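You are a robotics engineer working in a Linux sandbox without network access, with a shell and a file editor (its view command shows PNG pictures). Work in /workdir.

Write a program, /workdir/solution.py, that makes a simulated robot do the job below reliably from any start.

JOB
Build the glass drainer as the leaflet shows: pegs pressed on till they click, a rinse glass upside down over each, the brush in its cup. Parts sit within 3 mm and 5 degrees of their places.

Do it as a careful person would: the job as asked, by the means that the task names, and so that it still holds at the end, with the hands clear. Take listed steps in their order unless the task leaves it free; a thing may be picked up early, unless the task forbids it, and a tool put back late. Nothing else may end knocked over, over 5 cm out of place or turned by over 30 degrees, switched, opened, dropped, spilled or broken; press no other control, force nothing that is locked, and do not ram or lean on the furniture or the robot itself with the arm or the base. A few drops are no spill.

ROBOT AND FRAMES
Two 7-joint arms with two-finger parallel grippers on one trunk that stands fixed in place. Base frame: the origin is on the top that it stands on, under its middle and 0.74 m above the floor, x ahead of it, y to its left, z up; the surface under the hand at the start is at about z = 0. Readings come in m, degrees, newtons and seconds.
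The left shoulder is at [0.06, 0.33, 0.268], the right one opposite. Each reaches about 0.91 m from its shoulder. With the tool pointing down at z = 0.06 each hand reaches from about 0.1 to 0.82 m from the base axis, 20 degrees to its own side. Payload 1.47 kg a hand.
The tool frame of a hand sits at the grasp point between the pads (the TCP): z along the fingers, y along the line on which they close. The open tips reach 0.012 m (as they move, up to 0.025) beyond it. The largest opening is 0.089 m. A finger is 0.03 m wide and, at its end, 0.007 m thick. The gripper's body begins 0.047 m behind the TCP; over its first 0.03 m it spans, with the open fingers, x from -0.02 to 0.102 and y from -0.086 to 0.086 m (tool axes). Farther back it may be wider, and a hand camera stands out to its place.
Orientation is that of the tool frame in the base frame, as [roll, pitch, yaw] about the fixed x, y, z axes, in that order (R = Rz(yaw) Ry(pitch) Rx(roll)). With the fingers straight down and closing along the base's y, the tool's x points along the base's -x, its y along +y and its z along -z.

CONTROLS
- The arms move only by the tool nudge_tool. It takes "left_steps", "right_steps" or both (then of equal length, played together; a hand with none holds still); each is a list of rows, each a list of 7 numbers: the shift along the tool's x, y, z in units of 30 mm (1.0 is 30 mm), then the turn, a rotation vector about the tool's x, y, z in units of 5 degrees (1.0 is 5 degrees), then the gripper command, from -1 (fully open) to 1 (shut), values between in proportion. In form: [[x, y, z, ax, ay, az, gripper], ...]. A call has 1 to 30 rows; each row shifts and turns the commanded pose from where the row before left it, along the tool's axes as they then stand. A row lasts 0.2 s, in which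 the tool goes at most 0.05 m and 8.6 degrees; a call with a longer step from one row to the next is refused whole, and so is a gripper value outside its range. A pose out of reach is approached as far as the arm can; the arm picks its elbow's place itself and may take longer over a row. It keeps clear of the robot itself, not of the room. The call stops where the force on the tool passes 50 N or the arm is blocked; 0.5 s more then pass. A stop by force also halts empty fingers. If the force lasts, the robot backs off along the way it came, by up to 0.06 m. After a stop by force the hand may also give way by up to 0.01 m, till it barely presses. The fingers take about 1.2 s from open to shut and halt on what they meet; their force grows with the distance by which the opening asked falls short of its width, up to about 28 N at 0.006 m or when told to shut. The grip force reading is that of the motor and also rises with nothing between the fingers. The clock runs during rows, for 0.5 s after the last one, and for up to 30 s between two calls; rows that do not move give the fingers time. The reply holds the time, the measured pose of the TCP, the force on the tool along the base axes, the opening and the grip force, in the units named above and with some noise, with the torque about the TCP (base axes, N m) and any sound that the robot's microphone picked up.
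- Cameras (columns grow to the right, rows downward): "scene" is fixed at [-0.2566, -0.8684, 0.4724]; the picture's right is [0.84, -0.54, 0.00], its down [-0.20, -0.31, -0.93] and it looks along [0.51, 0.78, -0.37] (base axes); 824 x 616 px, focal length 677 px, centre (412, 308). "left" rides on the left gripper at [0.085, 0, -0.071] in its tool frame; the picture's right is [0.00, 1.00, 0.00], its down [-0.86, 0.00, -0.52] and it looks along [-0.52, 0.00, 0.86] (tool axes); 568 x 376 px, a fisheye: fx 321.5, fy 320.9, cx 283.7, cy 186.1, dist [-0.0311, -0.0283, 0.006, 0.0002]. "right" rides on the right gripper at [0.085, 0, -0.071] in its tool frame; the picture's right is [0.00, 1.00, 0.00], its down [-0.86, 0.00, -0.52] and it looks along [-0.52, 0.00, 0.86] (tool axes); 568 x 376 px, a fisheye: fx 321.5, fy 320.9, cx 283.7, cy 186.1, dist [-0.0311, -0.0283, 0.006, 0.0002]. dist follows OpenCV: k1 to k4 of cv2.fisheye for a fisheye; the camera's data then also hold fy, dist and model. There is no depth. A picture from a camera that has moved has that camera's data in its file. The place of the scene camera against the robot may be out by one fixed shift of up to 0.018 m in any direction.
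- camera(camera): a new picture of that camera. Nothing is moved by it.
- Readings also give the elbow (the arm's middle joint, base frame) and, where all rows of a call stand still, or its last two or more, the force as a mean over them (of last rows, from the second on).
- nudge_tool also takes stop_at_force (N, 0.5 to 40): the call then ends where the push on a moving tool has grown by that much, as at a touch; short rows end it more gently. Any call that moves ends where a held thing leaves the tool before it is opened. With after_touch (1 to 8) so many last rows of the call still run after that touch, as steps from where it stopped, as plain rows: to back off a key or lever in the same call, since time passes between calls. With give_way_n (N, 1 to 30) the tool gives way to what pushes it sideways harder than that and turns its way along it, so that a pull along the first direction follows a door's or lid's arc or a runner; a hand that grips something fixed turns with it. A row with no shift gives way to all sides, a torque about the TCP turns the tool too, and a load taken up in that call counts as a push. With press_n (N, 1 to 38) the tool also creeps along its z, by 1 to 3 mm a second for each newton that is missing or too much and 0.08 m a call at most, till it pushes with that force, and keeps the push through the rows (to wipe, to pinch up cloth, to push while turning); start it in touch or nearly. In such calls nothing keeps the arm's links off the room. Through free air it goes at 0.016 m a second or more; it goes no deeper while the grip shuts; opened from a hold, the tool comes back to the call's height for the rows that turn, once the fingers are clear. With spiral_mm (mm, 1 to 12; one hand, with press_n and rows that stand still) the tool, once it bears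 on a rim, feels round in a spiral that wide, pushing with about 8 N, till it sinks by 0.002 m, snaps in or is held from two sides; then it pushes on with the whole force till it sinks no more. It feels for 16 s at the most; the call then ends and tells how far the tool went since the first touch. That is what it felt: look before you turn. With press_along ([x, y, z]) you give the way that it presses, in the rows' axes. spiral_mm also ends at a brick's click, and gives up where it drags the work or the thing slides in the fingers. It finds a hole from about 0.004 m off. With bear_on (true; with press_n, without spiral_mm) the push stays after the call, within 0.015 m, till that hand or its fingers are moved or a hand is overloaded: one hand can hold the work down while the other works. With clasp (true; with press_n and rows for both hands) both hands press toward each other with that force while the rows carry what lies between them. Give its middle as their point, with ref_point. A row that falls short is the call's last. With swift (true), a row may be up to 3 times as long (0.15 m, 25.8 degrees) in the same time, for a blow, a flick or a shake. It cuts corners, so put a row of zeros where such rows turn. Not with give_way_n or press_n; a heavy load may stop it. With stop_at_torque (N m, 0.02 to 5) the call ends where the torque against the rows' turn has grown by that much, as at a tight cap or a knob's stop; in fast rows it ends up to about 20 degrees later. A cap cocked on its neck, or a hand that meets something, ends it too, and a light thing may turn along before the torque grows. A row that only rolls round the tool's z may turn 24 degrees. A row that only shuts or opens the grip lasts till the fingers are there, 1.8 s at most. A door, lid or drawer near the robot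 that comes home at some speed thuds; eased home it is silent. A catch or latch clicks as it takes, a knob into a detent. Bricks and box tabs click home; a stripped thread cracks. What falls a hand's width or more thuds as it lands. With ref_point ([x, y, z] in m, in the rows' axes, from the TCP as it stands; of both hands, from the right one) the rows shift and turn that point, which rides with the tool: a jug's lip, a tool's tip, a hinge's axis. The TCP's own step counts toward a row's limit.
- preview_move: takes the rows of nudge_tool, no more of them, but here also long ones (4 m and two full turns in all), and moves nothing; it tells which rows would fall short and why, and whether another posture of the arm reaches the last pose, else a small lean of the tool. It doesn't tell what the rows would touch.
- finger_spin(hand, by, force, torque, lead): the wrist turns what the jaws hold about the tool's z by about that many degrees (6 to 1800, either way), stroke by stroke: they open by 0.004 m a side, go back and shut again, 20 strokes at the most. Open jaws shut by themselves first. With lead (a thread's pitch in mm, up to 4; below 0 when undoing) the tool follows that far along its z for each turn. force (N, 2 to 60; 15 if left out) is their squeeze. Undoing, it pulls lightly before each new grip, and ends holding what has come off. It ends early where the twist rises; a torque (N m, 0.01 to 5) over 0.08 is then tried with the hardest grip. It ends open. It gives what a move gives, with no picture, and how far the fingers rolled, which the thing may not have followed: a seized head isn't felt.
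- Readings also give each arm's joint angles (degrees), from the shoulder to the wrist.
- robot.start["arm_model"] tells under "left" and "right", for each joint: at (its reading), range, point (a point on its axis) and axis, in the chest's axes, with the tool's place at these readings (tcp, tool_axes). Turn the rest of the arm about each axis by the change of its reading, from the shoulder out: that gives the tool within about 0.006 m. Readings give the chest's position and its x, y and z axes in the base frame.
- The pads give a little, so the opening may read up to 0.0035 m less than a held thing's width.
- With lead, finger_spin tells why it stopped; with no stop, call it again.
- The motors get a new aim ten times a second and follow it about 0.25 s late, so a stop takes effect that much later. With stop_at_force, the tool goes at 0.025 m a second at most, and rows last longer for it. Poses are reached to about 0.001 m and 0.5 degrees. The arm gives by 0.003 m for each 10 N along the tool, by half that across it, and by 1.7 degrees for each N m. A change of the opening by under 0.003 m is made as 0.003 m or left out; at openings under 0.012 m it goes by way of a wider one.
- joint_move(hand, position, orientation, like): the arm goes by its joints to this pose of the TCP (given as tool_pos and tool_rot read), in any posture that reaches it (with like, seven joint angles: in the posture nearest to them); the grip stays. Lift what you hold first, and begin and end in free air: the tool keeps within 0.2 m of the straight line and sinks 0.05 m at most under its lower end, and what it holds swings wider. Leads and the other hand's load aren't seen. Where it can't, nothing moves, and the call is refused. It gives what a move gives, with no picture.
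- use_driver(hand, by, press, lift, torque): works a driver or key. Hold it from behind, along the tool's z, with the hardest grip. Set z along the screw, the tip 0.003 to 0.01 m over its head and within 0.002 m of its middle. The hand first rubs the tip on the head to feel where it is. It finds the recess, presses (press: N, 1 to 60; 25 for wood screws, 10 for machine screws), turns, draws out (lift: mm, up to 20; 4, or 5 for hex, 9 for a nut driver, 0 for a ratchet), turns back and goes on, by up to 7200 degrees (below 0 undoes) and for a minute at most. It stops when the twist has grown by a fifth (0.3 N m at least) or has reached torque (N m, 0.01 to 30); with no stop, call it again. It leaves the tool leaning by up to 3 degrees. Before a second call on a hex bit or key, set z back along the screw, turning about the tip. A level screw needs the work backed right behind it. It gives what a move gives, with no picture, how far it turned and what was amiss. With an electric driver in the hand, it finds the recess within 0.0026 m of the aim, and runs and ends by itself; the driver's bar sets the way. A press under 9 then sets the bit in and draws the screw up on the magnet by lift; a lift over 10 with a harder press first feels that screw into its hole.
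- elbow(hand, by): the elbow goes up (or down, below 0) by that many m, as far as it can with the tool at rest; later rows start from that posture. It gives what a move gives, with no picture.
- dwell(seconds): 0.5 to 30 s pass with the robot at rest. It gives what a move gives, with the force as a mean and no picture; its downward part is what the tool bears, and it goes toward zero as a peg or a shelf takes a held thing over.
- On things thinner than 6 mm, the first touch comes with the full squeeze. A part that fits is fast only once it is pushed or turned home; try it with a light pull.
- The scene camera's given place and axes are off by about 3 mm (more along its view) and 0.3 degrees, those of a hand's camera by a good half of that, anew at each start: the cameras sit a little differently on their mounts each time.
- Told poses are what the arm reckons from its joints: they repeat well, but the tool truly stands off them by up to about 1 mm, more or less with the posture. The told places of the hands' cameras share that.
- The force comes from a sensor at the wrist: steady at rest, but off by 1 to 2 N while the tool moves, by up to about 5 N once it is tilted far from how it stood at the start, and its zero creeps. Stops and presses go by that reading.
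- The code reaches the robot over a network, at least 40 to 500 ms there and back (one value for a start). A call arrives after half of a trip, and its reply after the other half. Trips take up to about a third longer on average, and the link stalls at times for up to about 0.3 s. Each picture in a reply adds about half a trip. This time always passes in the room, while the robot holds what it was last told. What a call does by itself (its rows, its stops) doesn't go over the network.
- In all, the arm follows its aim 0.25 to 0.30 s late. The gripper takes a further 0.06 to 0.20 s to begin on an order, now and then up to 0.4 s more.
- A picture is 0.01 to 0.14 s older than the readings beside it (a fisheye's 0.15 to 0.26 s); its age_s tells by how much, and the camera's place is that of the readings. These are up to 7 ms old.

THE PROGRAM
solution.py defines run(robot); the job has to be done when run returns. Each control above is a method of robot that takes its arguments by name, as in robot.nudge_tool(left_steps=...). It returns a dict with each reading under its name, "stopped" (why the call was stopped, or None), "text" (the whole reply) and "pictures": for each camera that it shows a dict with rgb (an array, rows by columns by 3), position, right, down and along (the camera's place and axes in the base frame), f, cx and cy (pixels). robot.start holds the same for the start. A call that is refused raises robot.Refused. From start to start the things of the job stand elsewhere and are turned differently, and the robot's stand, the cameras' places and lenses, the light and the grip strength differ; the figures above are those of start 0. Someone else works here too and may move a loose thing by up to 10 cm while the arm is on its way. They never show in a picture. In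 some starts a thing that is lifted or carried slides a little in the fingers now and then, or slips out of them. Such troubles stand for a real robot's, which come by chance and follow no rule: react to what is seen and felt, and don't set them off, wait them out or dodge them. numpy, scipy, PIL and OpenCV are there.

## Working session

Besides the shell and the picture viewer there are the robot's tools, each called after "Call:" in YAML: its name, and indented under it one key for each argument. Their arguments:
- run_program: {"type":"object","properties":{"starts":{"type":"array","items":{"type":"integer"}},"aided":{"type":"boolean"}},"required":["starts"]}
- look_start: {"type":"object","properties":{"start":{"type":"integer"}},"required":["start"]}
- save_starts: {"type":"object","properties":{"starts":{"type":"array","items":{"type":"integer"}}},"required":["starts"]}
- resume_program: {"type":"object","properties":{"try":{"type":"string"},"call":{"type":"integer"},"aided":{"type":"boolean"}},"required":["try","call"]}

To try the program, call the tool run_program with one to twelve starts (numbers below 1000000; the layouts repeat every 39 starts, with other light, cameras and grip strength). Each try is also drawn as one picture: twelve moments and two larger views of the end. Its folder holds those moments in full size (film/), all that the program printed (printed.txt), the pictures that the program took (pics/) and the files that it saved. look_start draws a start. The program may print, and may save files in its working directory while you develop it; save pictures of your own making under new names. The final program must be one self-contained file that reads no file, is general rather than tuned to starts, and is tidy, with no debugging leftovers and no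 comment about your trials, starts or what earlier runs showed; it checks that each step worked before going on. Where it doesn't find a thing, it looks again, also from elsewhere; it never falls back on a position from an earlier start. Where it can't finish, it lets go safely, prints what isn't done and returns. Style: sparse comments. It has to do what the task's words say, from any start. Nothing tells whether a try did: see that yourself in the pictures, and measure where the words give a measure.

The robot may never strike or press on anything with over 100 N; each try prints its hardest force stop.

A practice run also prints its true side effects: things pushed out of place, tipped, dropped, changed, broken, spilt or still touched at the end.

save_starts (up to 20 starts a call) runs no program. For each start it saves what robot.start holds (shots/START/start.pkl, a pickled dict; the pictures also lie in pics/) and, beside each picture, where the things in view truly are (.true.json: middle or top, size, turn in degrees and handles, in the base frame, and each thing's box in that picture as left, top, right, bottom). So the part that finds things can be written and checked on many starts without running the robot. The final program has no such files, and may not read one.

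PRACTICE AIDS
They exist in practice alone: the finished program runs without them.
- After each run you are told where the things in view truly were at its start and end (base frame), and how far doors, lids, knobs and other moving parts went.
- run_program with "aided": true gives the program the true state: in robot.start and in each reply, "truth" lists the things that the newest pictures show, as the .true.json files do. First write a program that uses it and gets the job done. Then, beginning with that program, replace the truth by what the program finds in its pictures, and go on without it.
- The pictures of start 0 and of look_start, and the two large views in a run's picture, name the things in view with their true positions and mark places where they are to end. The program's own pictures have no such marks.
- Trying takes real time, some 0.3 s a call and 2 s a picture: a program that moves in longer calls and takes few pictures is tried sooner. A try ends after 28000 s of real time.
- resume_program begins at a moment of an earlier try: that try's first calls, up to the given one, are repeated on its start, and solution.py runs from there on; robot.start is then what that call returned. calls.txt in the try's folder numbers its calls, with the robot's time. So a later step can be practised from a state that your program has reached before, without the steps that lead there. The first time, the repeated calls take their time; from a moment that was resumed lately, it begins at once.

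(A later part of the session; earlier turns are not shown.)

View /workdir/view/a.png

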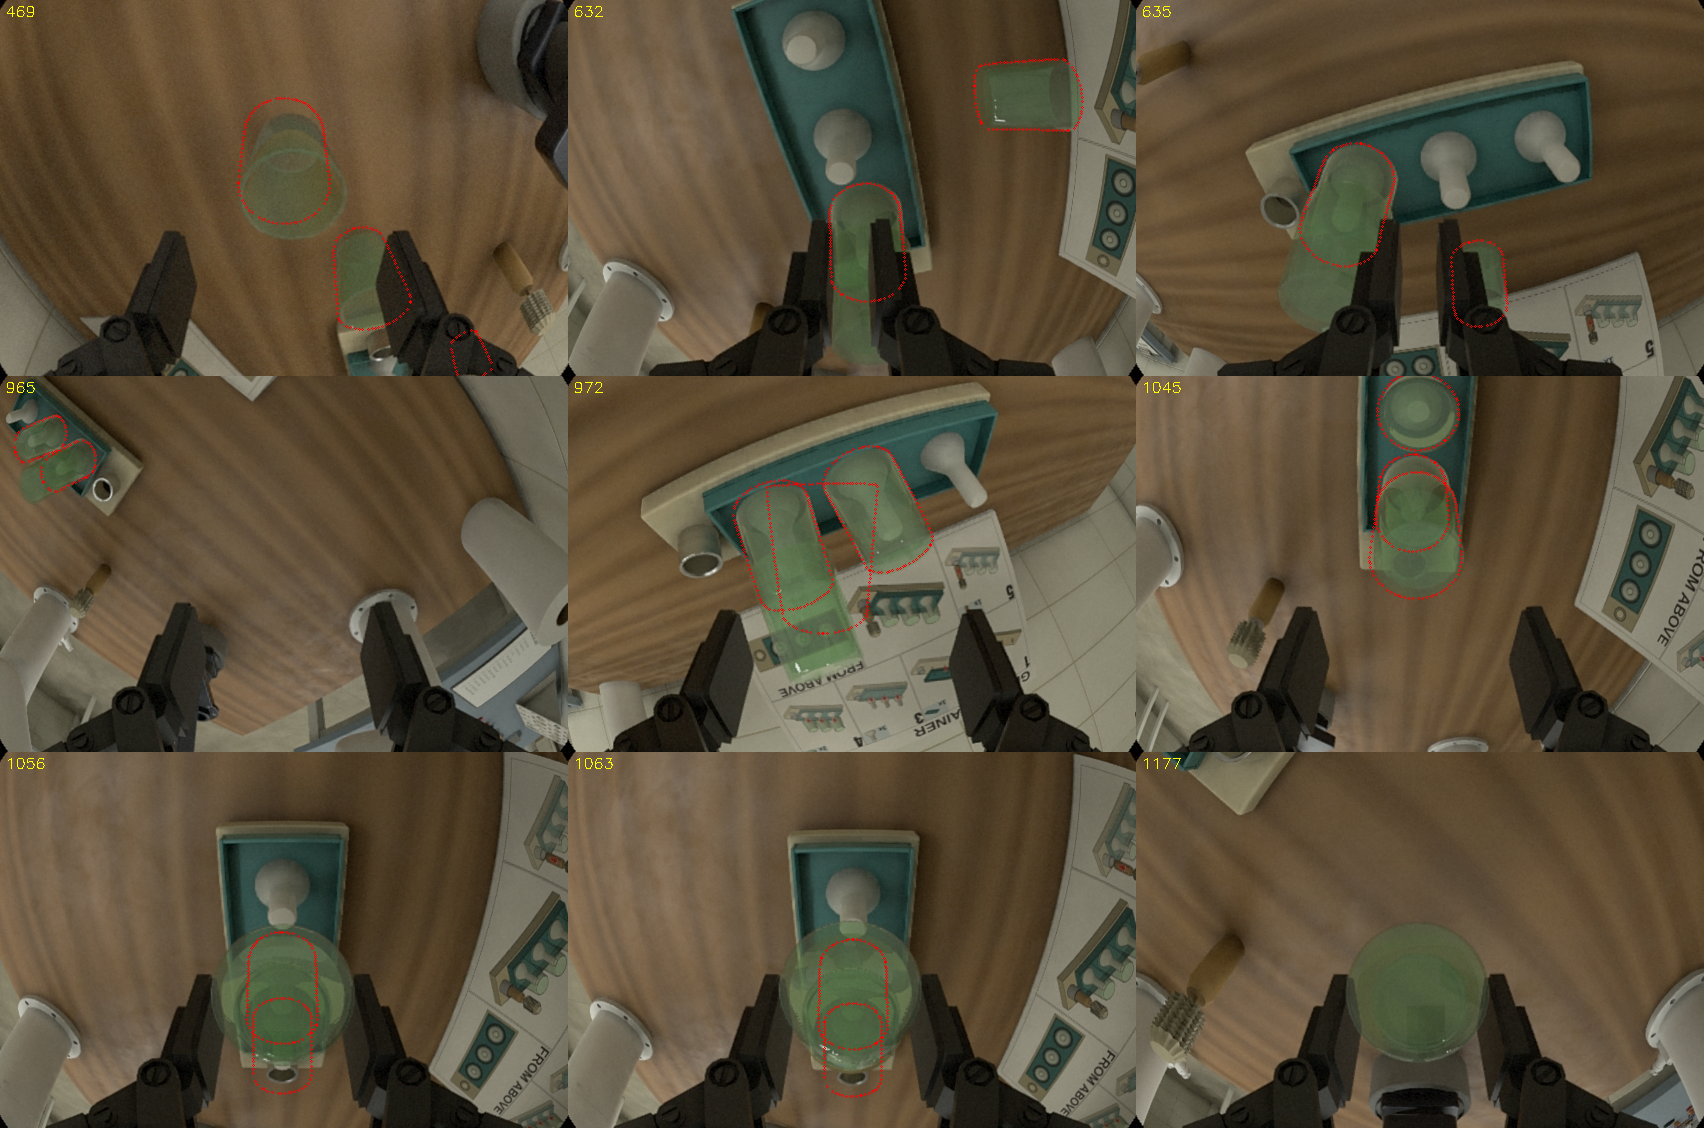

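```bash
cd /workdir && wc -l src/*.py && cat src/10_math.py src/20_kin.py src/30_parts.py src/40_space.py
```

```text
    92 src/10_math.py
    95 src/20_kin.py
   212 src/30_parts.py
   144 src/40_space.py
   151 src/50_plan.py
   191 src/55_ways.py
   221 src/60_view.py
   184 src/65_body.py
   348 src/70_fit.py
   176 src/75_sight.py
   254 src/80_job.py
  2068 total
import itertools
from contextlib import suppress

import cv2
import numpy as np
from scipy.spatial import ConvexHull
from scipy.spatial.transform import Rotation

X, Y, Z = np.eye(3)
HANDS = ("left", "right")
rad, deg, norm = np.radians, np.degrees, np.linalg.norm


# ---------------------------------------------------------------- poses

def other(hand):
    return "right" if hand == "left" else "left"


def unit(v):
    return v / (norm(v, axis=-1, keepdims=True) + 1e-12)


def wrap(a):
    return (a + np.pi) % (2 * np.pi) - np.pi


def rot(axis, angle):
    """Rotation matrices about base axis 0, 1 or 2, for any array of angles."""
    c, s = np.cos(angle), np.sin(angle)
    i, j = (axis + 1) % 3, (axis + 2) % 3
    R = np.zeros(np.shape(angle) + (3, 3))
    R[..., axis, axis] = 1
    R[..., i, i] = R[..., j, j] = c
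    R[..., i, j], R[..., j, i] = -s, s
    return R


def pose(p=(0, 0, 0), R=np.eye(3)):
    T = np.zeros(np.broadcast_shapes(np.shape(p)[:-1], np.shape(R)[:-2]) + (4, 4))
    T[..., :3, :3], T[..., :3, 3], T[..., 3, 3] = R, p, 1
    return T


def turn(axis, degrees):
    return pose(R=rot(axis, rad(degrees)))


def spin(rotvec):
    return pose(R=Rotation.from_rotvec(rotvec).as_matrix())


def inv(T):
    return np.linalg.inv(T)


def apply(T, points):
    return np.asarray(points) @ T[:3, :3].T + T[:3, 3]


def rotvec(T):
    return Rotation.from_matrix(T[..., :3, :3]).as_rotvec()


def gap(A, B):
    """Distance and angle (degrees) between two poses."""
    return norm(A[:3, 3] - B[:3, 3]), deg(norm(rotvec(inv(A) @ B)))


def between(A, B, t):
    return pose(A[:3, 3] + t * (B[:3, 3] - A[:3, 3]), (A @ spin(t * rotvec(inv(A) @ B)))[:3, :3])


def heading(v):
    return deg(np.arctan2(v[1], v[0]))


def lean(T):
    """Degrees between a pose's z axis and the vertical."""
    return deg(np.arccos(np.clip(T[2, 2], -1, 1)))


def swing(a, b):
    """The least turn that takes direction a to direction b."""
    axis = np.cross(a, b)
    if norm(axis) < 1e-9:
        axis = np.cross(a, X if abs(a[0]) < 0.9 else Y)
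    return spin(unit(axis) * np.arccos(np.clip(unit(a) @ unit(b), -1, 1)))


DOWN = turn(0, 180)


# ---------------------------------------------------------------- arm kinematics

SHOULDER = {"left": np.array([0.06, 0.33, 0.268]), "right": np.array([0.06, -0.33, 0.268])}
LINK_SHIFT = np.array([(0, 0, 0), (0, 0, 0), (0, -0.293, 0), (0.0525, 0, 0),
                       (0.0775, -0.3425, 0), (0, 0, 0), (0.076, 0.097, 0)])
LINK_TWIST = rot(0, rad([0, -90, 90, 90, 90, 90, -90]))
TOOL_LENGTH = 0.1498
JOINT_SIGN = {"left": np.array([-1, 1, -1, -1, -1, 1, -1]), "right": np.array([1, 1, 1, -1, 1, 1, 1])}
JOINT_ZERO = np.array([0, 0, 0, 180, 0, 0, 0])
Q_MIN = rad([-175, -116, -175, -1, -175, -95, -175])
Q_MAX = rad([175, 118, 175, 157, 175, 178, 175])


def from_reading(hand, angles):
    return rad(JOINT_SIGN[hand] * np.array(angles) + JOINT_ZERO)


def to_reading(hand, q):
    return (deg(q) - JOINT_ZERO) * JOINT_SIGN[hand]


def link_poses(hand, q):
    """Poses (..., 7, 4, 4) of six links and the tool."""
    steps = pose(LINK_SHIFT, LINK_TWIST @ rot(2, q))
    steps[..., 0, :3, 3] = SHOULDER[hand]
    for i in range(1, 7):
        steps[..., i, :, :] = steps[..., i - 1, :, :] @ steps[..., i, :, :]
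    steps[..., 6, :3, 3] += TOOL_LENGTH * steps[..., 6, :3, 2]
    return steps


def tool_pose(hand, q):
    return link_poses(hand, q)[..., 6, :, :]


def wrist_out(q):
    """How far the wrist stands from the first joint's axis; below 0 behind it."""
    out = 0.0525 + 0.0775 * np.cos(q[..., 3]) + 0.3425 * np.sin(q[..., 3])
    up = 0.293 + 0.0775 * np.sin(q[..., 3]) - 0.3425 * np.cos(q[..., 3])
    return out * np.cos(q[..., 2]) * np.cos(q[..., 1]) + up * np.sin(q[..., 1])


def jacobian(links):
    axes, points = links[..., :3, 2], links[..., :3, 3]
    return np.concatenate([np.cross(axes, points[..., 6:, :] - points), axes], -1).swapaxes(-1, -2)


def postures(hand, T, step=4.0, margin=8.0):
    """All postures for the tool poses T (n, 4, 4), swept over the last joint: (pose index, joints)."""
    q7 = rad(np.arange(-174, 175, step))
    R6 = T[:, None, :3, :3] @ (rot(2, -q7) @ LINK_TWIST[6].T)
    span = (T[:, :3, 3] - TOOL_LENGTH * T[:, :3, 2] - SHOULDER[hand])[:, None] - R6 @ LINK_SHIFT[6]
    up, out, drop, fore = 0.293, 0.0525, 0.0775, 0.3425
    a, b = 2 * (out * drop - up * fore), 2 * (out * fore + up * drop)
    cos = ((span ** 2).sum(-1) - up ** 2 - out ** 2 - drop ** 2 - fore ** 2) / np.hypot(a, b)
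    q4 = np.arctan2(b, a) - np.arccos(np.clip(cos, -1, 1))
    side = drop + out * np.cos(q4) + up * np.sin(q4)
    along = fore + out * np.sin(q4) - up * np.cos(q4)
    local = np.einsum("nkij,nki->nkj", R6, span)
    n, k = np.nonzero((abs(cos) < 1) & (abs(local[..., 2]) < side))
    q4, side, along, local, R6, q7 = q4[n, k], side[n, k], along[n, k], local[n, k], R6[n, k], q7[k]
    found = []
    first = np.arcsin(local[:, 2] / side)
    for q5 in (first, wrap(np.pi - first)):
        q6 = wrap(np.arctan2(along, side * np.cos(q5)) - np.arctan2(local[:, 1], local[:, 0]))
        wrist = LINK_TWIST[3] @ rot(2, q4) @ LINK_TWIST[4] @ rot(2, q5) @ LINK_TWIST[5] @ rot(2, q6)
        R3 = R6 @ wrist.swapaxes(1, 2)
        q1, q3 = np.arctan2(R3[:, 1, 2], R3[:, 0, 2]), np.arctan2(R3[:, 2, 1], -R3[:, 2, 0])
        q2 = np.arccos(np.clip(R3[:, 2, 2], -1, 1))
        found.append(np.stack([q1, q2, q3, q4, q5, q6, q7], 1))
        found.append(np.stack([wrap(q1 + np.pi), -q2, wrap(q3 + np.pi), q4, q5, q6, q7], 1))
    q, n = np.concatenate(found), np.tile(n, 4)
    keep = within_limits(q, margin)
    return n[keep], q[keep]


def within_limits(q, margin):
    return ((q > Q_MIN + rad(margin)) & (q < Q_MAX - rad(margin))).all(-1)


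def follow(hand, q, T):
    """Postures (n, 7) near q that reach the poses T, and whether they do."""
    q = np.array(q)
    for _ in range(7):
        links = link_poses(hand, q)
        tool = links[:, 6]
        error = np.concatenate([T[..., :3, 3] - tool[:, :3, 3], rotvec(T @ inv(tool))], 1)
        if abs(error).max() < 2e-5:
            break
        J = jacobian(links)
        step = J.swapaxes(1, 2) @ np.linalg.solve(J @ J.swapaxes(1, 2) + 1e-5 * np.eye(6), error[..., None])
        q += np.clip(step[..., 0], -0.3, 0.3)
    return q, abs(error).max(1) < 3e-4


# ---------------------------------------------------------------- the kit (m; origins at the foot's middle)

BASE_TOP, PAN_FLOOR, PAN_X = 0.022, 0.0035, -0.022
PINS = (-0.092, -0.022, 0.048)
CUP_X, CUP_TOP = 0.1125, 0.048
PEG_TRAVEL = 0.014
LEAFLET = pose([0, -0.02, 0.1325]) @ turn(0, 60)


def box(x, y, z0, z1, bevel=0.0):
    corners = np.array(list(itertools.product((-1, 1), repeat=3)))
    halves = np.array([x, y, (z1 - z0) / 2]) - bevel * (1 - np.eye(3))
    return np.unique((corners * halves[:, None]).reshape(-1, 3), axis=0) + (z0 + z1) / 2 * Z


def lathe(*profile, x=0.0):
    a = np.linspace(0, 2 * np.pi, 32, endpoint=False)
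    return np.concatenate([np.stack([x + r * np.cos(a), r * np.sin(a), z + 0 * a], 1) for z, r in profile])


class Piece:
    """A convex piece of a thing as the cameras see it, or a hole in it."""

    def __init__(self, colour, points, hole=False):
        hull = ConvexHull(points)
        self.colour, self.points, self.hole = colour, points, hole
        self.centre = points.mean(0)
        self.radius = norm(points - self.centre, axis=1).max()
        self.planes = hull.equations
        face, corner = np.nonzero(hull.neighbors > np.arange(len(hull.neighbors))[:, None])
        self.faces = np.array([face, hull.neighbors[face, corner]])
        self.edges = points[[hull.simplices[face, (corner + i) % 3] for i in (1, 2)]]
        ends = np.cumsum(norm(self.edges[0] - self.edges[1], axis=1))
        a, b = self.edges[:, np.searchsorted(ends, np.linspace(0, ends[-1], 32))]
        share = np.resize([0, 0.5, 1, 0.25, 0, 1, 0.75], (32, 1))
        self.inner = self.centre + 0.86 * (a + share * (b - a) - self.centre)

    def outline(self, eye, spacing):
        """Points of the outline seen from the eye, and the way out at each."""
        facing = self.planes[:, :3] @ eye + self.planes[:, 3] > 0
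        a, b = self.edges[:, facing[self.faces[0]] != facing[self.faces[1]]]
        lengths = norm(np.cross(b - a, unit(a - eye)), axis=1)
        ends = np.cumsum(lengths)
        at = np.arange(0.5 * spacing, lengths.sum(), spacing)
        k = np.searchsorted(ends, at)
        points = b[k] + (a - b)[k] * ((ends[k] - at) / lengths[k])[:, None]
        out = unit(np.cross((b - a)[k], points - eye))
        return points, out * np.sign(((points - self.centre) * out).sum(1))[:, None] * (-1 if self.hole else 1)

    def met(self, eye, rays):
        """At what multiple of each ray from the eye the piece is met; infinite where it is missed."""
        at = np.full(len(rays), np.inf)
        near = norm(np.cross(unit(rays), self.centre - eye), axis=1) < self.radius
        slope = rays[near] @ self.planes[:, :3].T + 1e-12
        t = -(self.planes[:, :3] @ eye + self.planes[:, 3]) / slope
        enter, leave = np.where(slope < 0, t, 0).max(1), np.where(slope > 0, t, np.inf).min(1)
        at[near] = np.where(enter < leave, enter, np.inf)
        return at


SHAPES = {
    "base": [Piece("cream", box(0.136, 0.0483, 0.003, BASE_TOP, 0.0012)),
             Piece("pale", lathe((BASE_TOP, 0.0175), (CUP_TOP, 0.0175), x=CUP_X))],
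    "pan": [Piece("teal", box(0.108, 0.0422, 0, 0.017))]
           + [Piece("teal", lathe((PAN_FLOOR - 0.0004, 0.0056), (PAN_FLOOR, 0.0056), x=x - PAN_X), hole=True) for x in PINS],
    "peg": [Piece("pale", lathe((0, 0.02), (0.003, 0.0202), (0.021, 0.009))),
            Piece("pale", lathe((0.021, 0.0089), (0.052, 0.0086), (0.055, 0.007), (0.056, 0.005)))],
    "glass": [Piece("green", lathe((0, 0.022), (0.002, 0.0238), (0.0723, 0.0284)))],
    "brush": [Piece("pale", lathe((0.072, 0.012), (0.078, 0.016), (0.112, 0.016), (0.120, 0.010))),
              Piece("tan", lathe((0, 0.011), (0.004, 0.0125), (0.062, 0.0128)))],
    "leaflet": [Piece("solid", apply(LEAFLET, box(0.21, 0.153, -0.002, 0.002))),
                Piece("solid", box(0.21, 0.096, 0, 0.003))],
}

# Solids that the arms keep off: pose, half sizes, and the radius added round the z axis.
SOLIDS = {
    "base": [(pose([0, 0, 0.011]), (0.136, 0.048, 0.011), 0), (pose([CUP_X, 0, 0.03]), (0, 0, 0.018), 0.018),
             (pose([PAN_X, 0, 0.03]), (0.07, 0, 0.018), 0.005)],
    "pan": [(pose([0, 0, -0.001]), (0.108, 0.042, 0), 0)]
           + [(pose([0, y, 0.0085]), (0.108, 0.001, 0.0085), 0) for y in (-0.041, 0.041)]
           + [(pose([x, 0, 0.0085]), (0.001, 0.042, 0.0085), 0) for x in (-0.107, 0.107)],
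    "peg": [(pose([0, 0, 0.008]), (0, 0, 0.008), 0.0195), (pose([0, 0, 0.036]), (0, 0, 0.02), 0.009)],
    "glass": [(pose([0, 0, 0.015]), (0, 0, 0.015), 0.0255), (pose([0, 0, 0.051]), (0, 0, 0.021), 0.0285)],
    "brush": [(pose([0, 0, 0.06]), (0, 0, 0.06), 0.016)],
    "leaflet": [(LEAFLET, (0.212, 0.155, 0.005), 0), (pose([0, 0.05, 0.08]), (0.21, 0.05, 0.08), 0),
                (pose([0, 0, 0.002]), (0.21, 0.096, 0.002), 0)],
    "trunk": [(pose([0, 0, 0.045]), (0, 0, 0.045), 0.052), (pose([-0.015, 0, 0.105]), (0.1, 0.035, 0.02), 0),
              (pose([-0.086, 0, 0.44]) @ turn(1, -14.3), (0, 0, 0.36), 0.026),
              (pose([-0.125, 0, 0.825]), (0.05, 0.04, 0.085), 0.055)],
    "pedestal": [(pose([0, 0, 0.08]), (0, 0, 0.08), 0.049), (pose([0, 0, 0.005]), (0, 0, 0.005), 0.064),
                 (pose([-0.07, 0, 0.035]), (0.04, 0.028, 0.022), 0)],
}

# Balls (x, y, z, radius) that stand for a thing while it is carried.
BALLS = {
    "pan": np.array([(x, y, 0.0085, 0.013) for x in np.linspace(-0.099, 0.099, 7) for y in (-0.033, 0, 0.033)]),
    "peg": np.array([(0, 0, 0.006, 0.02), (0, 0, 0.03, 0.011), (0, 0, 0.048, 0.011)]),
    "glass": np.array([(0, 0, 0.014, 0.027), (0, 0, 0.036, 0.028), (0, 0, 0.06, 0.031)]),
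    "brush": np.array([(0, 0, z, 0.017) for z in np.linspace(0.008, 0.11, 6)]),
}
MIDDLE = {"base": 0.009, "pan": 0.0085, "peg": 0.028, "glass": 0.036, "brush": 0.06, "leaflet": 0.13}

# The ways in which a thing can rest on the bench, as its lean in degrees.
RESTS = {"base": (0,), "leaflet": (0,), "pan": (0,), "peg": (102.5, 0), "glass": (0, 180, 86), "brush": (0, 88)}

# Where the parts go, in the base's frame and in the leaflet's order.
SEATS = {
    "pan": [pose([PAN_X, 0, BASE_TOP])],
    "peg": [pose([x, 0, BASE_TOP + PAN_FLOOR]) for x in PINS],
    "glass": [pose([x, 0, BASE_TOP + PAN_FLOOR + 0.072]) @ DOWN for x in PINS],
    "brush": [pose([CUP_X, 0, BASE_TOP])],
}
KIT = {"leaflet": 1, "base": 1, **{kind: len(seats) for kind, seats in SEATS.items()}}


def lowest(kind, T):
    return np.min([(T[..., 2, :3] @ piece.points.T).min(-1) for piece in SHAPES[kind]], 0) + T[..., 2, 3]


def resting(kind, tilt, xy=(0, 0), yaw=0.0):
    """Pose of a thing that rests on the bench with its middle over xy."""
    T = turn(2, yaw) @ turn(1, tilt) @ pose([0, 0, -MIDDLE[kind]])
    return pose([xy[0], xy[1], -lowest(kind, T) if tilt else MIDDLE[kind]]) @ T


class Thing:
    def __init__(self, kind, T):
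        self.kind, self.T, self.seat = kind, T, None

    @property
    def middle(self):
        return apply(self.T, MIDDLE[self.kind] * Z)

    @property
    def rest(self):
        return min(RESTS[self.kind], key=lambda tilt: abs(tilt - lean(self.T)) * (0.4 if tilt % 180 else 1))

    @property
    def propped(self):
        """Whether it leans or lies on something other than the bench."""
        return abs(lean(self.T) - self.rest) > 1 or lowest(self.kind, self.T) > 0.004

    @property
    def has_heading(self):
        return self.kind in ("leaflet", "base", "pan") or 1 < lean(self.T) < 179


# ---------------------------------------------------------------- grips

FULL_OPENING = 0.089


def tip_reach(opening):
    """How far the fingertips stand beyond the TCP."""
    return np.sqrt(0.055 ** 2 - (opening / 2 - 0.009) ** 2) - 0.030


class Grip:
    """The tool's pose in a part's frame, the width held, the opening to come with and a cost."""

    def __init__(self, tips, width, opening, cost):
        self.T = tips @ pose(-tip_reach(width) * Z)
        self.width, self.opening, self.cost = width, opening, cost


def end_grips(at, facing, width, opening, tilts):
    """Grips along a round part's axis; a tilt above 0 lifts the hand camera."""
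    return [Grip(pose(at * Z) @ facing @ turn(1, -t), width, opening, abs(t) / 20) for t in tilts]


def side_grips(kind, tilt, at, height, width, opening, tilts, cost=0.0, rolls=(0,)):
    """Grips across a lying part, the fingers' lowest corner at this height over the bench."""
    T = resting(kind, tilt)
    x, _, axis = apply(T, at * Z)
    found = []
    for t, roll, yaw in itertools.product(tilts, rolls, (0, 180)):
        z = height + 0.0145 * abs(np.sin(rad(t))) + (opening / 2 + 0.006) * abs(np.sin(rad(roll)))
        place = x - 0.004 * np.sin(rad(t)), (axis - z) * np.tan(rad(roll)), z
        tips = pose(place) @ turn(0, roll) @ turn(1, t) @ turn(2, yaw) @ DOWN
        found.append(Grip(inv(T) @ tips, width, opening, cost + abs(t) / 60))
    return found


def pan_grips():
    found = []
    for t, yaw in itertools.product((0, 15, -15, 30, -30), (0, 180)):
        lift = 0.0145 * abs(np.sin(rad(t)))
        facing = turn(2, yaw) @ DOWN @ turn(1, -t)
        for x in (0, -0.03, 0.03):
            cost = abs(t) / 15 + abs(x) * 40
            found.append(Grip(pose([x, 0, 0.002 + lift]) @ facing, 0.084, FULL_OPENING, cost))
    return found


GRIPS = {
    ("pan", 0): pan_grips(),
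    ("peg", 0): end_grips(0.026, DOWN, 0.017, 0.045, (0,)) + end_grips(0.032, DOWN, 0.017, 0.045, (15, -15, 25)),
    ("peg", 102.5): side_grips("peg", 102.5, 0.042, 0.0015, 0.017, 0.04, (35, 25, 15, 0, -15, 45, 55))
                    + side_grips("peg", 102.5, 0.04, 0.0005, 0.017, 0.03, (0, 15, -15), 2.5, (14, -14))
                    + side_grips("peg", 102.5, 0.002, 0.004, 0.04, 0.054, (0, 20, -20), 4, (0, 16, -16))
                    + [Grip(pose([0.005, 0, 0.028]) @ turn(1, 90) @ turn(2, a), 0.056, 0.074, 6) for a in (90, -90)],
    ("glass", 0): end_grips(0.048, DOWN, 0.056, 0.08, (0,)) + end_grips(0.053, DOWN, 0.056, 0.08, (15, -15, 30, -30)),
    ("glass", 180): end_grips(0.028, np.eye(4), 0.05, 0.074, (0,))
                    + end_grips(0.023, np.eye(4), 0.05, 0.074, (15, -15, 25, -25)),
    ("glass", 86): side_grips("glass", 86, 0.056, 0.014, 0.056, 0.08, (0, 20, -20, 40, -40))
                   + side_grips("glass", 86, 0.02, 0.012, 0.051, 0.068, (0, 20, -20, 40, -40), 4),
    ("brush", 0): end_grips(0.088, DOWN, 0.032, 0.06, (0,)) + end_grips(0.092, DOWN, 0.032, 0.06, (15, -15, 30, -30, 45)),
    ("brush", 88): side_grips("brush", 88, 0.04, 0.003, 0.026, 0.05, (0, 20, -20))
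                   + side_grips("brush", 88, 0.09, 0.004, 0.032, 0.05, (0, 20, -20), 4),
}


# ---------------------------------------------------------------- the robot's shape and free space

# Capsules of the right arm (link, end, end, radius); the left arm is its mirror image.
CAPSULES = [
    (0, (0, 0, -0.08), (0, -0.012, 0), 0.051), (0, (0, 0.03, 0), (0, 0.03, 0), 0.05),
    (1, (0, 0, 0.075), (0, -0.11, 0.075), 0.051), (1, (0, -0.11, 0.035), (0, -0.11, 0), 0.049),
    (1, (0, -0.15, 0), (0, -0.19, 0), 0.048),
    (2, (0.017, 0.004, -0.067), (0.0525, 0.012, 0), 0.048), (2, (0.0525, -0.03, 0), (0.0525, -0.03, 0), 0.047),
    (3, (0, 0, 0.075), (0.0775, -0.07, 0.075), 0.047), (3, (0.0775, -0.07, 0.037), (0.0775, -0.07, 0), 0.046),
    (3, (0.0775, -0.105, 0), (0.0775, -0.175, 0), 0.044),
    (4, (0, 0, -0.135), (0, 0.06, -0.06), 0.04), (4, (0, 0.06, -0.03), (0, 0.06, 0), 0.039),
    (5, (0, 0, -0.02), (0, 0, 0.02), 0.041), (5, (0.04, 0, 0), (0.08, -0.004, 0), 0.042),
    (5, (0.076, 0.04, 0), (0.076, 0.075, 0), 0.041),
]
PALM = np.array([(0, y, -0.07, 0.03) for y in (-0.03, 0, 0.03)]
                + [(0, y, z, r) for y in (-0.02, 0.02) for z, r in ((-0.1, 0.038), (-0.13, 0.041))]
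                + [(0, y, -0.16, 0.015) for y in (-0.042, 0.042)]
                + [(-0.045, 0, z, 0.023) for z in (-0.094, -0.111)]
                + [(0.092, 0, -0.083, 0.023), (0.066, 0, -0.104, 0.013), (0.046, 0, -0.117, 0.013)])


def arm_balls(hand):
    links, balls = [], []
    for link, a, b, radius in CAPSULES:
        mirror = np.ones(3)
        mirror[1 + link % 2] = -1 if hand == "left" else 1
        for p in np.linspace(a, b, 1 + int(np.ceil(norm(np.subtract(a, b)) / 0.042))):
            links.append(link)
            balls.append([*(p * mirror), radius])
    return np.array(links), np.array(balls)


ARM_BALLS = {hand: arm_balls(hand) for hand in HANDS}


def hand_balls(opening):
    y, tip = opening / 2, tip_reach(opening)
    finger = [(x, y + 0.0035, tip - back, 0.0045) for x in (-0.011, 0, 0.011) for back in (0.0045, 0.016)]
    finger += [(x, y + 0.006, tip - 0.03, 0.007) for x in (-0.009, 0.009)]
    finger += [(0, y + 0.016, tip - 0.052, 0.016), (0, y + 0.03, tip - 0.064, 0.013),
               (0, y / 2 + 0.04, tip / 2 - 0.079, 0.013)]
    return np.concatenate([PALM, finger, np.array(finger) * (1, -1, 1, 1)])


def move_balls(T, balls):
    """Balls (m, 4) placed by the poses T (n, 4, 4): (n, m, 4)."""
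    centres = balls[:, :3] @ T[:, :3, :3].swapaxes(1, 2) + T[:, None, :3, 3]
    return np.concatenate([centres, np.broadcast_to(balls[:, 3:], centres.shape[:2] + (1,))], 2)


def link_balls(hand, links):
    index, balls = ARM_BALLS[hand]
    frames = links[:, index]
    centres = np.einsum("nmij,mj->nmi", frames[..., :3, :3], balls[:, :3]) + frames[..., :3, 3]
    return np.concatenate([centres, np.broadcast_to(balls[:, 3:], centres.shape[:2] + (1,))], 2)


def body_balls(hand, q, tool_balls):
    links = link_poses(hand, q)
    return np.concatenate([link_balls(hand, links), move_balls(links[:, 6], tool_balls)], 1)


def ball_gaps(a, b):
    """Gaps between each ball of a (..., m, 4) and each of b (..., k, 4)."""
    pa, pb = a[..., :3], b[..., :3]
    squares = (pa ** 2).sum(-1)[..., None] + (pb ** 2).sum(-1)[..., None, :] - 2 * pa @ pb.swapaxes(-1, -2)
    return np.sqrt(np.maximum(squares, 0)) - a[..., 3:] - b[..., None, :, 3]


class Solids:
    def __init__(self, things):
        items = [(inv(thing.T @ T), half, radius) for thing in things for T, half, radius in SOLIDS[thing.kind]]
        self.rows = np.concatenate([T[:3] for T, _, _ in items]).astype(np.float32)
        self.half = np.array([half for _, half, _ in items], np.float32)
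        self.radius = np.array([radius for _, _, radius in items], np.float32)

    def distance(self, points):
        local = points.astype(np.float32) @ self.rows[:, :3].T + self.rows[:, 3]
        out = abs(local.reshape(points.shape[:-1] + self.half.shape)) - self.half
        wide = np.hypot(np.maximum(out[..., 0], 0), np.maximum(out[..., 1], 0)) - self.radius
        return np.hypot(np.maximum(wide, 0), np.maximum(out[..., 2], 0)).min(-1)


FIXTURES = [Thing("trunk", np.eye(4))] + [Thing("pedestal", pose(SHOULDER[h] * (1, 1, 0))) for h in HANDS]
FIXED = Solids(FIXTURES)
FIXTURE_BALLS = np.array([(*SHOULDER[h][:2], z, 0.055) for h in HANDS for z in (0.01, 0.05, 0.1, 0.15)]
                         + [(0, 0, z, 0.055) for z in (0.02, 0.06)]
                         + [(x, 0, 0.105, 0.04) for x in np.linspace(-0.1, 0.07, 5)]
                         + [(0.026 - 0.255 * z, 0, z, 0.028) for z in np.arange(0.14, 0.7, 0.03)])


class Space:
    """How much room one arm has, with a given opening and load, among the things and the other arm."""

    def __init__(self, world, hand, opening, load=None, skip=(), neighbour=None):
        self.world, self.hand = world, hand
        self.fingers = hand_balls(opening)
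        self.load = np.zeros((0, 4)) if load is None else load
        self.solids = Solids(FIXTURES + [t for t in world.things if t not in skip])
        if neighbour is None:
            neighbour = np.array([(*(SHOULDER[other(hand)] + z * Z), 0.06) for z in np.arange(-0.08, 0.25, 0.04)])
        self.neighbour = neighbour

    def gaps(self, balls):
        near = np.minimum(self.solids.distance(balls[..., :3]), self.world.beyond(balls[..., :3])) - balls[..., 3]
        return np.minimum(near, ball_gaps(balls, self.neighbour).min(-1))

    def hand_room(self, T):
        """Room round the hand alone; the fingertips may come down to the bench."""
        balls = move_balls(T, self.fingers)
        over = balls[..., 2] - balls[..., 3]
        over += np.where((balls[..., 3] < 0.005) & (over > -0.001), 0.05, 0.002)
        return np.minimum(self.gaps(balls), over).min(1)

    def crowding(self, T):
        """From 0 to 1: how likely the robot is to refuse a hand this near its own body."""
        balls = move_balls(T, self.fingers)
        near = np.minimum(FIXED.distance(balls[..., :3]) - balls[..., 3], ball_gaps(balls, self.neighbour).min(-1))
        return np.clip((0.042 - near.min(1)) / 0.022, 0, 1)

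    def arm_room(self, links):
        """Room round the links, and between the hand and its own arm."""
        index = ARM_BALLS[self.hand][0]
        arm = link_balls(self.hand, links)
        outer = arm[:, index >= 1]
        room = np.minimum(self.gaps(outer[:, 2:]).min(1), (outer[..., 2] - outer[..., 3]).min(1))
        tool = move_balls(links[:, 6], np.concatenate([self.fingers[self.fingers[:, 3] > 0.006], self.load]))
        room = np.minimum(room, ball_gaps(arm[:, index <= 3], tool).min((1, 2)))
        room = np.minimum(room, ball_gaps(arm[:, index == 4], tool).min((1, 2)) + 0.012)
        room = np.minimum(room, ball_gaps(arm[:, index <= 1], arm[:, index >= 4]).min((1, 2)))
        room = np.minimum(room, ball_gaps(arm[:, index == 0], arm[:, index == 3]).min((1, 2)))
        return np.minimum(room, ball_gaps(arm[:, index <= 1], self.neighbour).min((1, 2)))

    def room(self, q):
        """Room round everything that moves in free air; a load also has to stay over the bench."""
        links = link_poses(self.hand, q)
        balls = move_balls(links[:, 6], np.concatenate([self.fingers, self.load]))
        room = np.minimum(self.gaps(balls), balls[..., 2] - balls[..., 3]).min(1)
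        if len(self.load):
            room = np.minimum(room, self.world.inside(balls[:, -1, :3]))
        # Over the first joint's axis joint_move may come out in another posture.
        return np.min([room, self.arm_room(links), 0.5 * (wrist_out(q) - 0.06)], 0)
```

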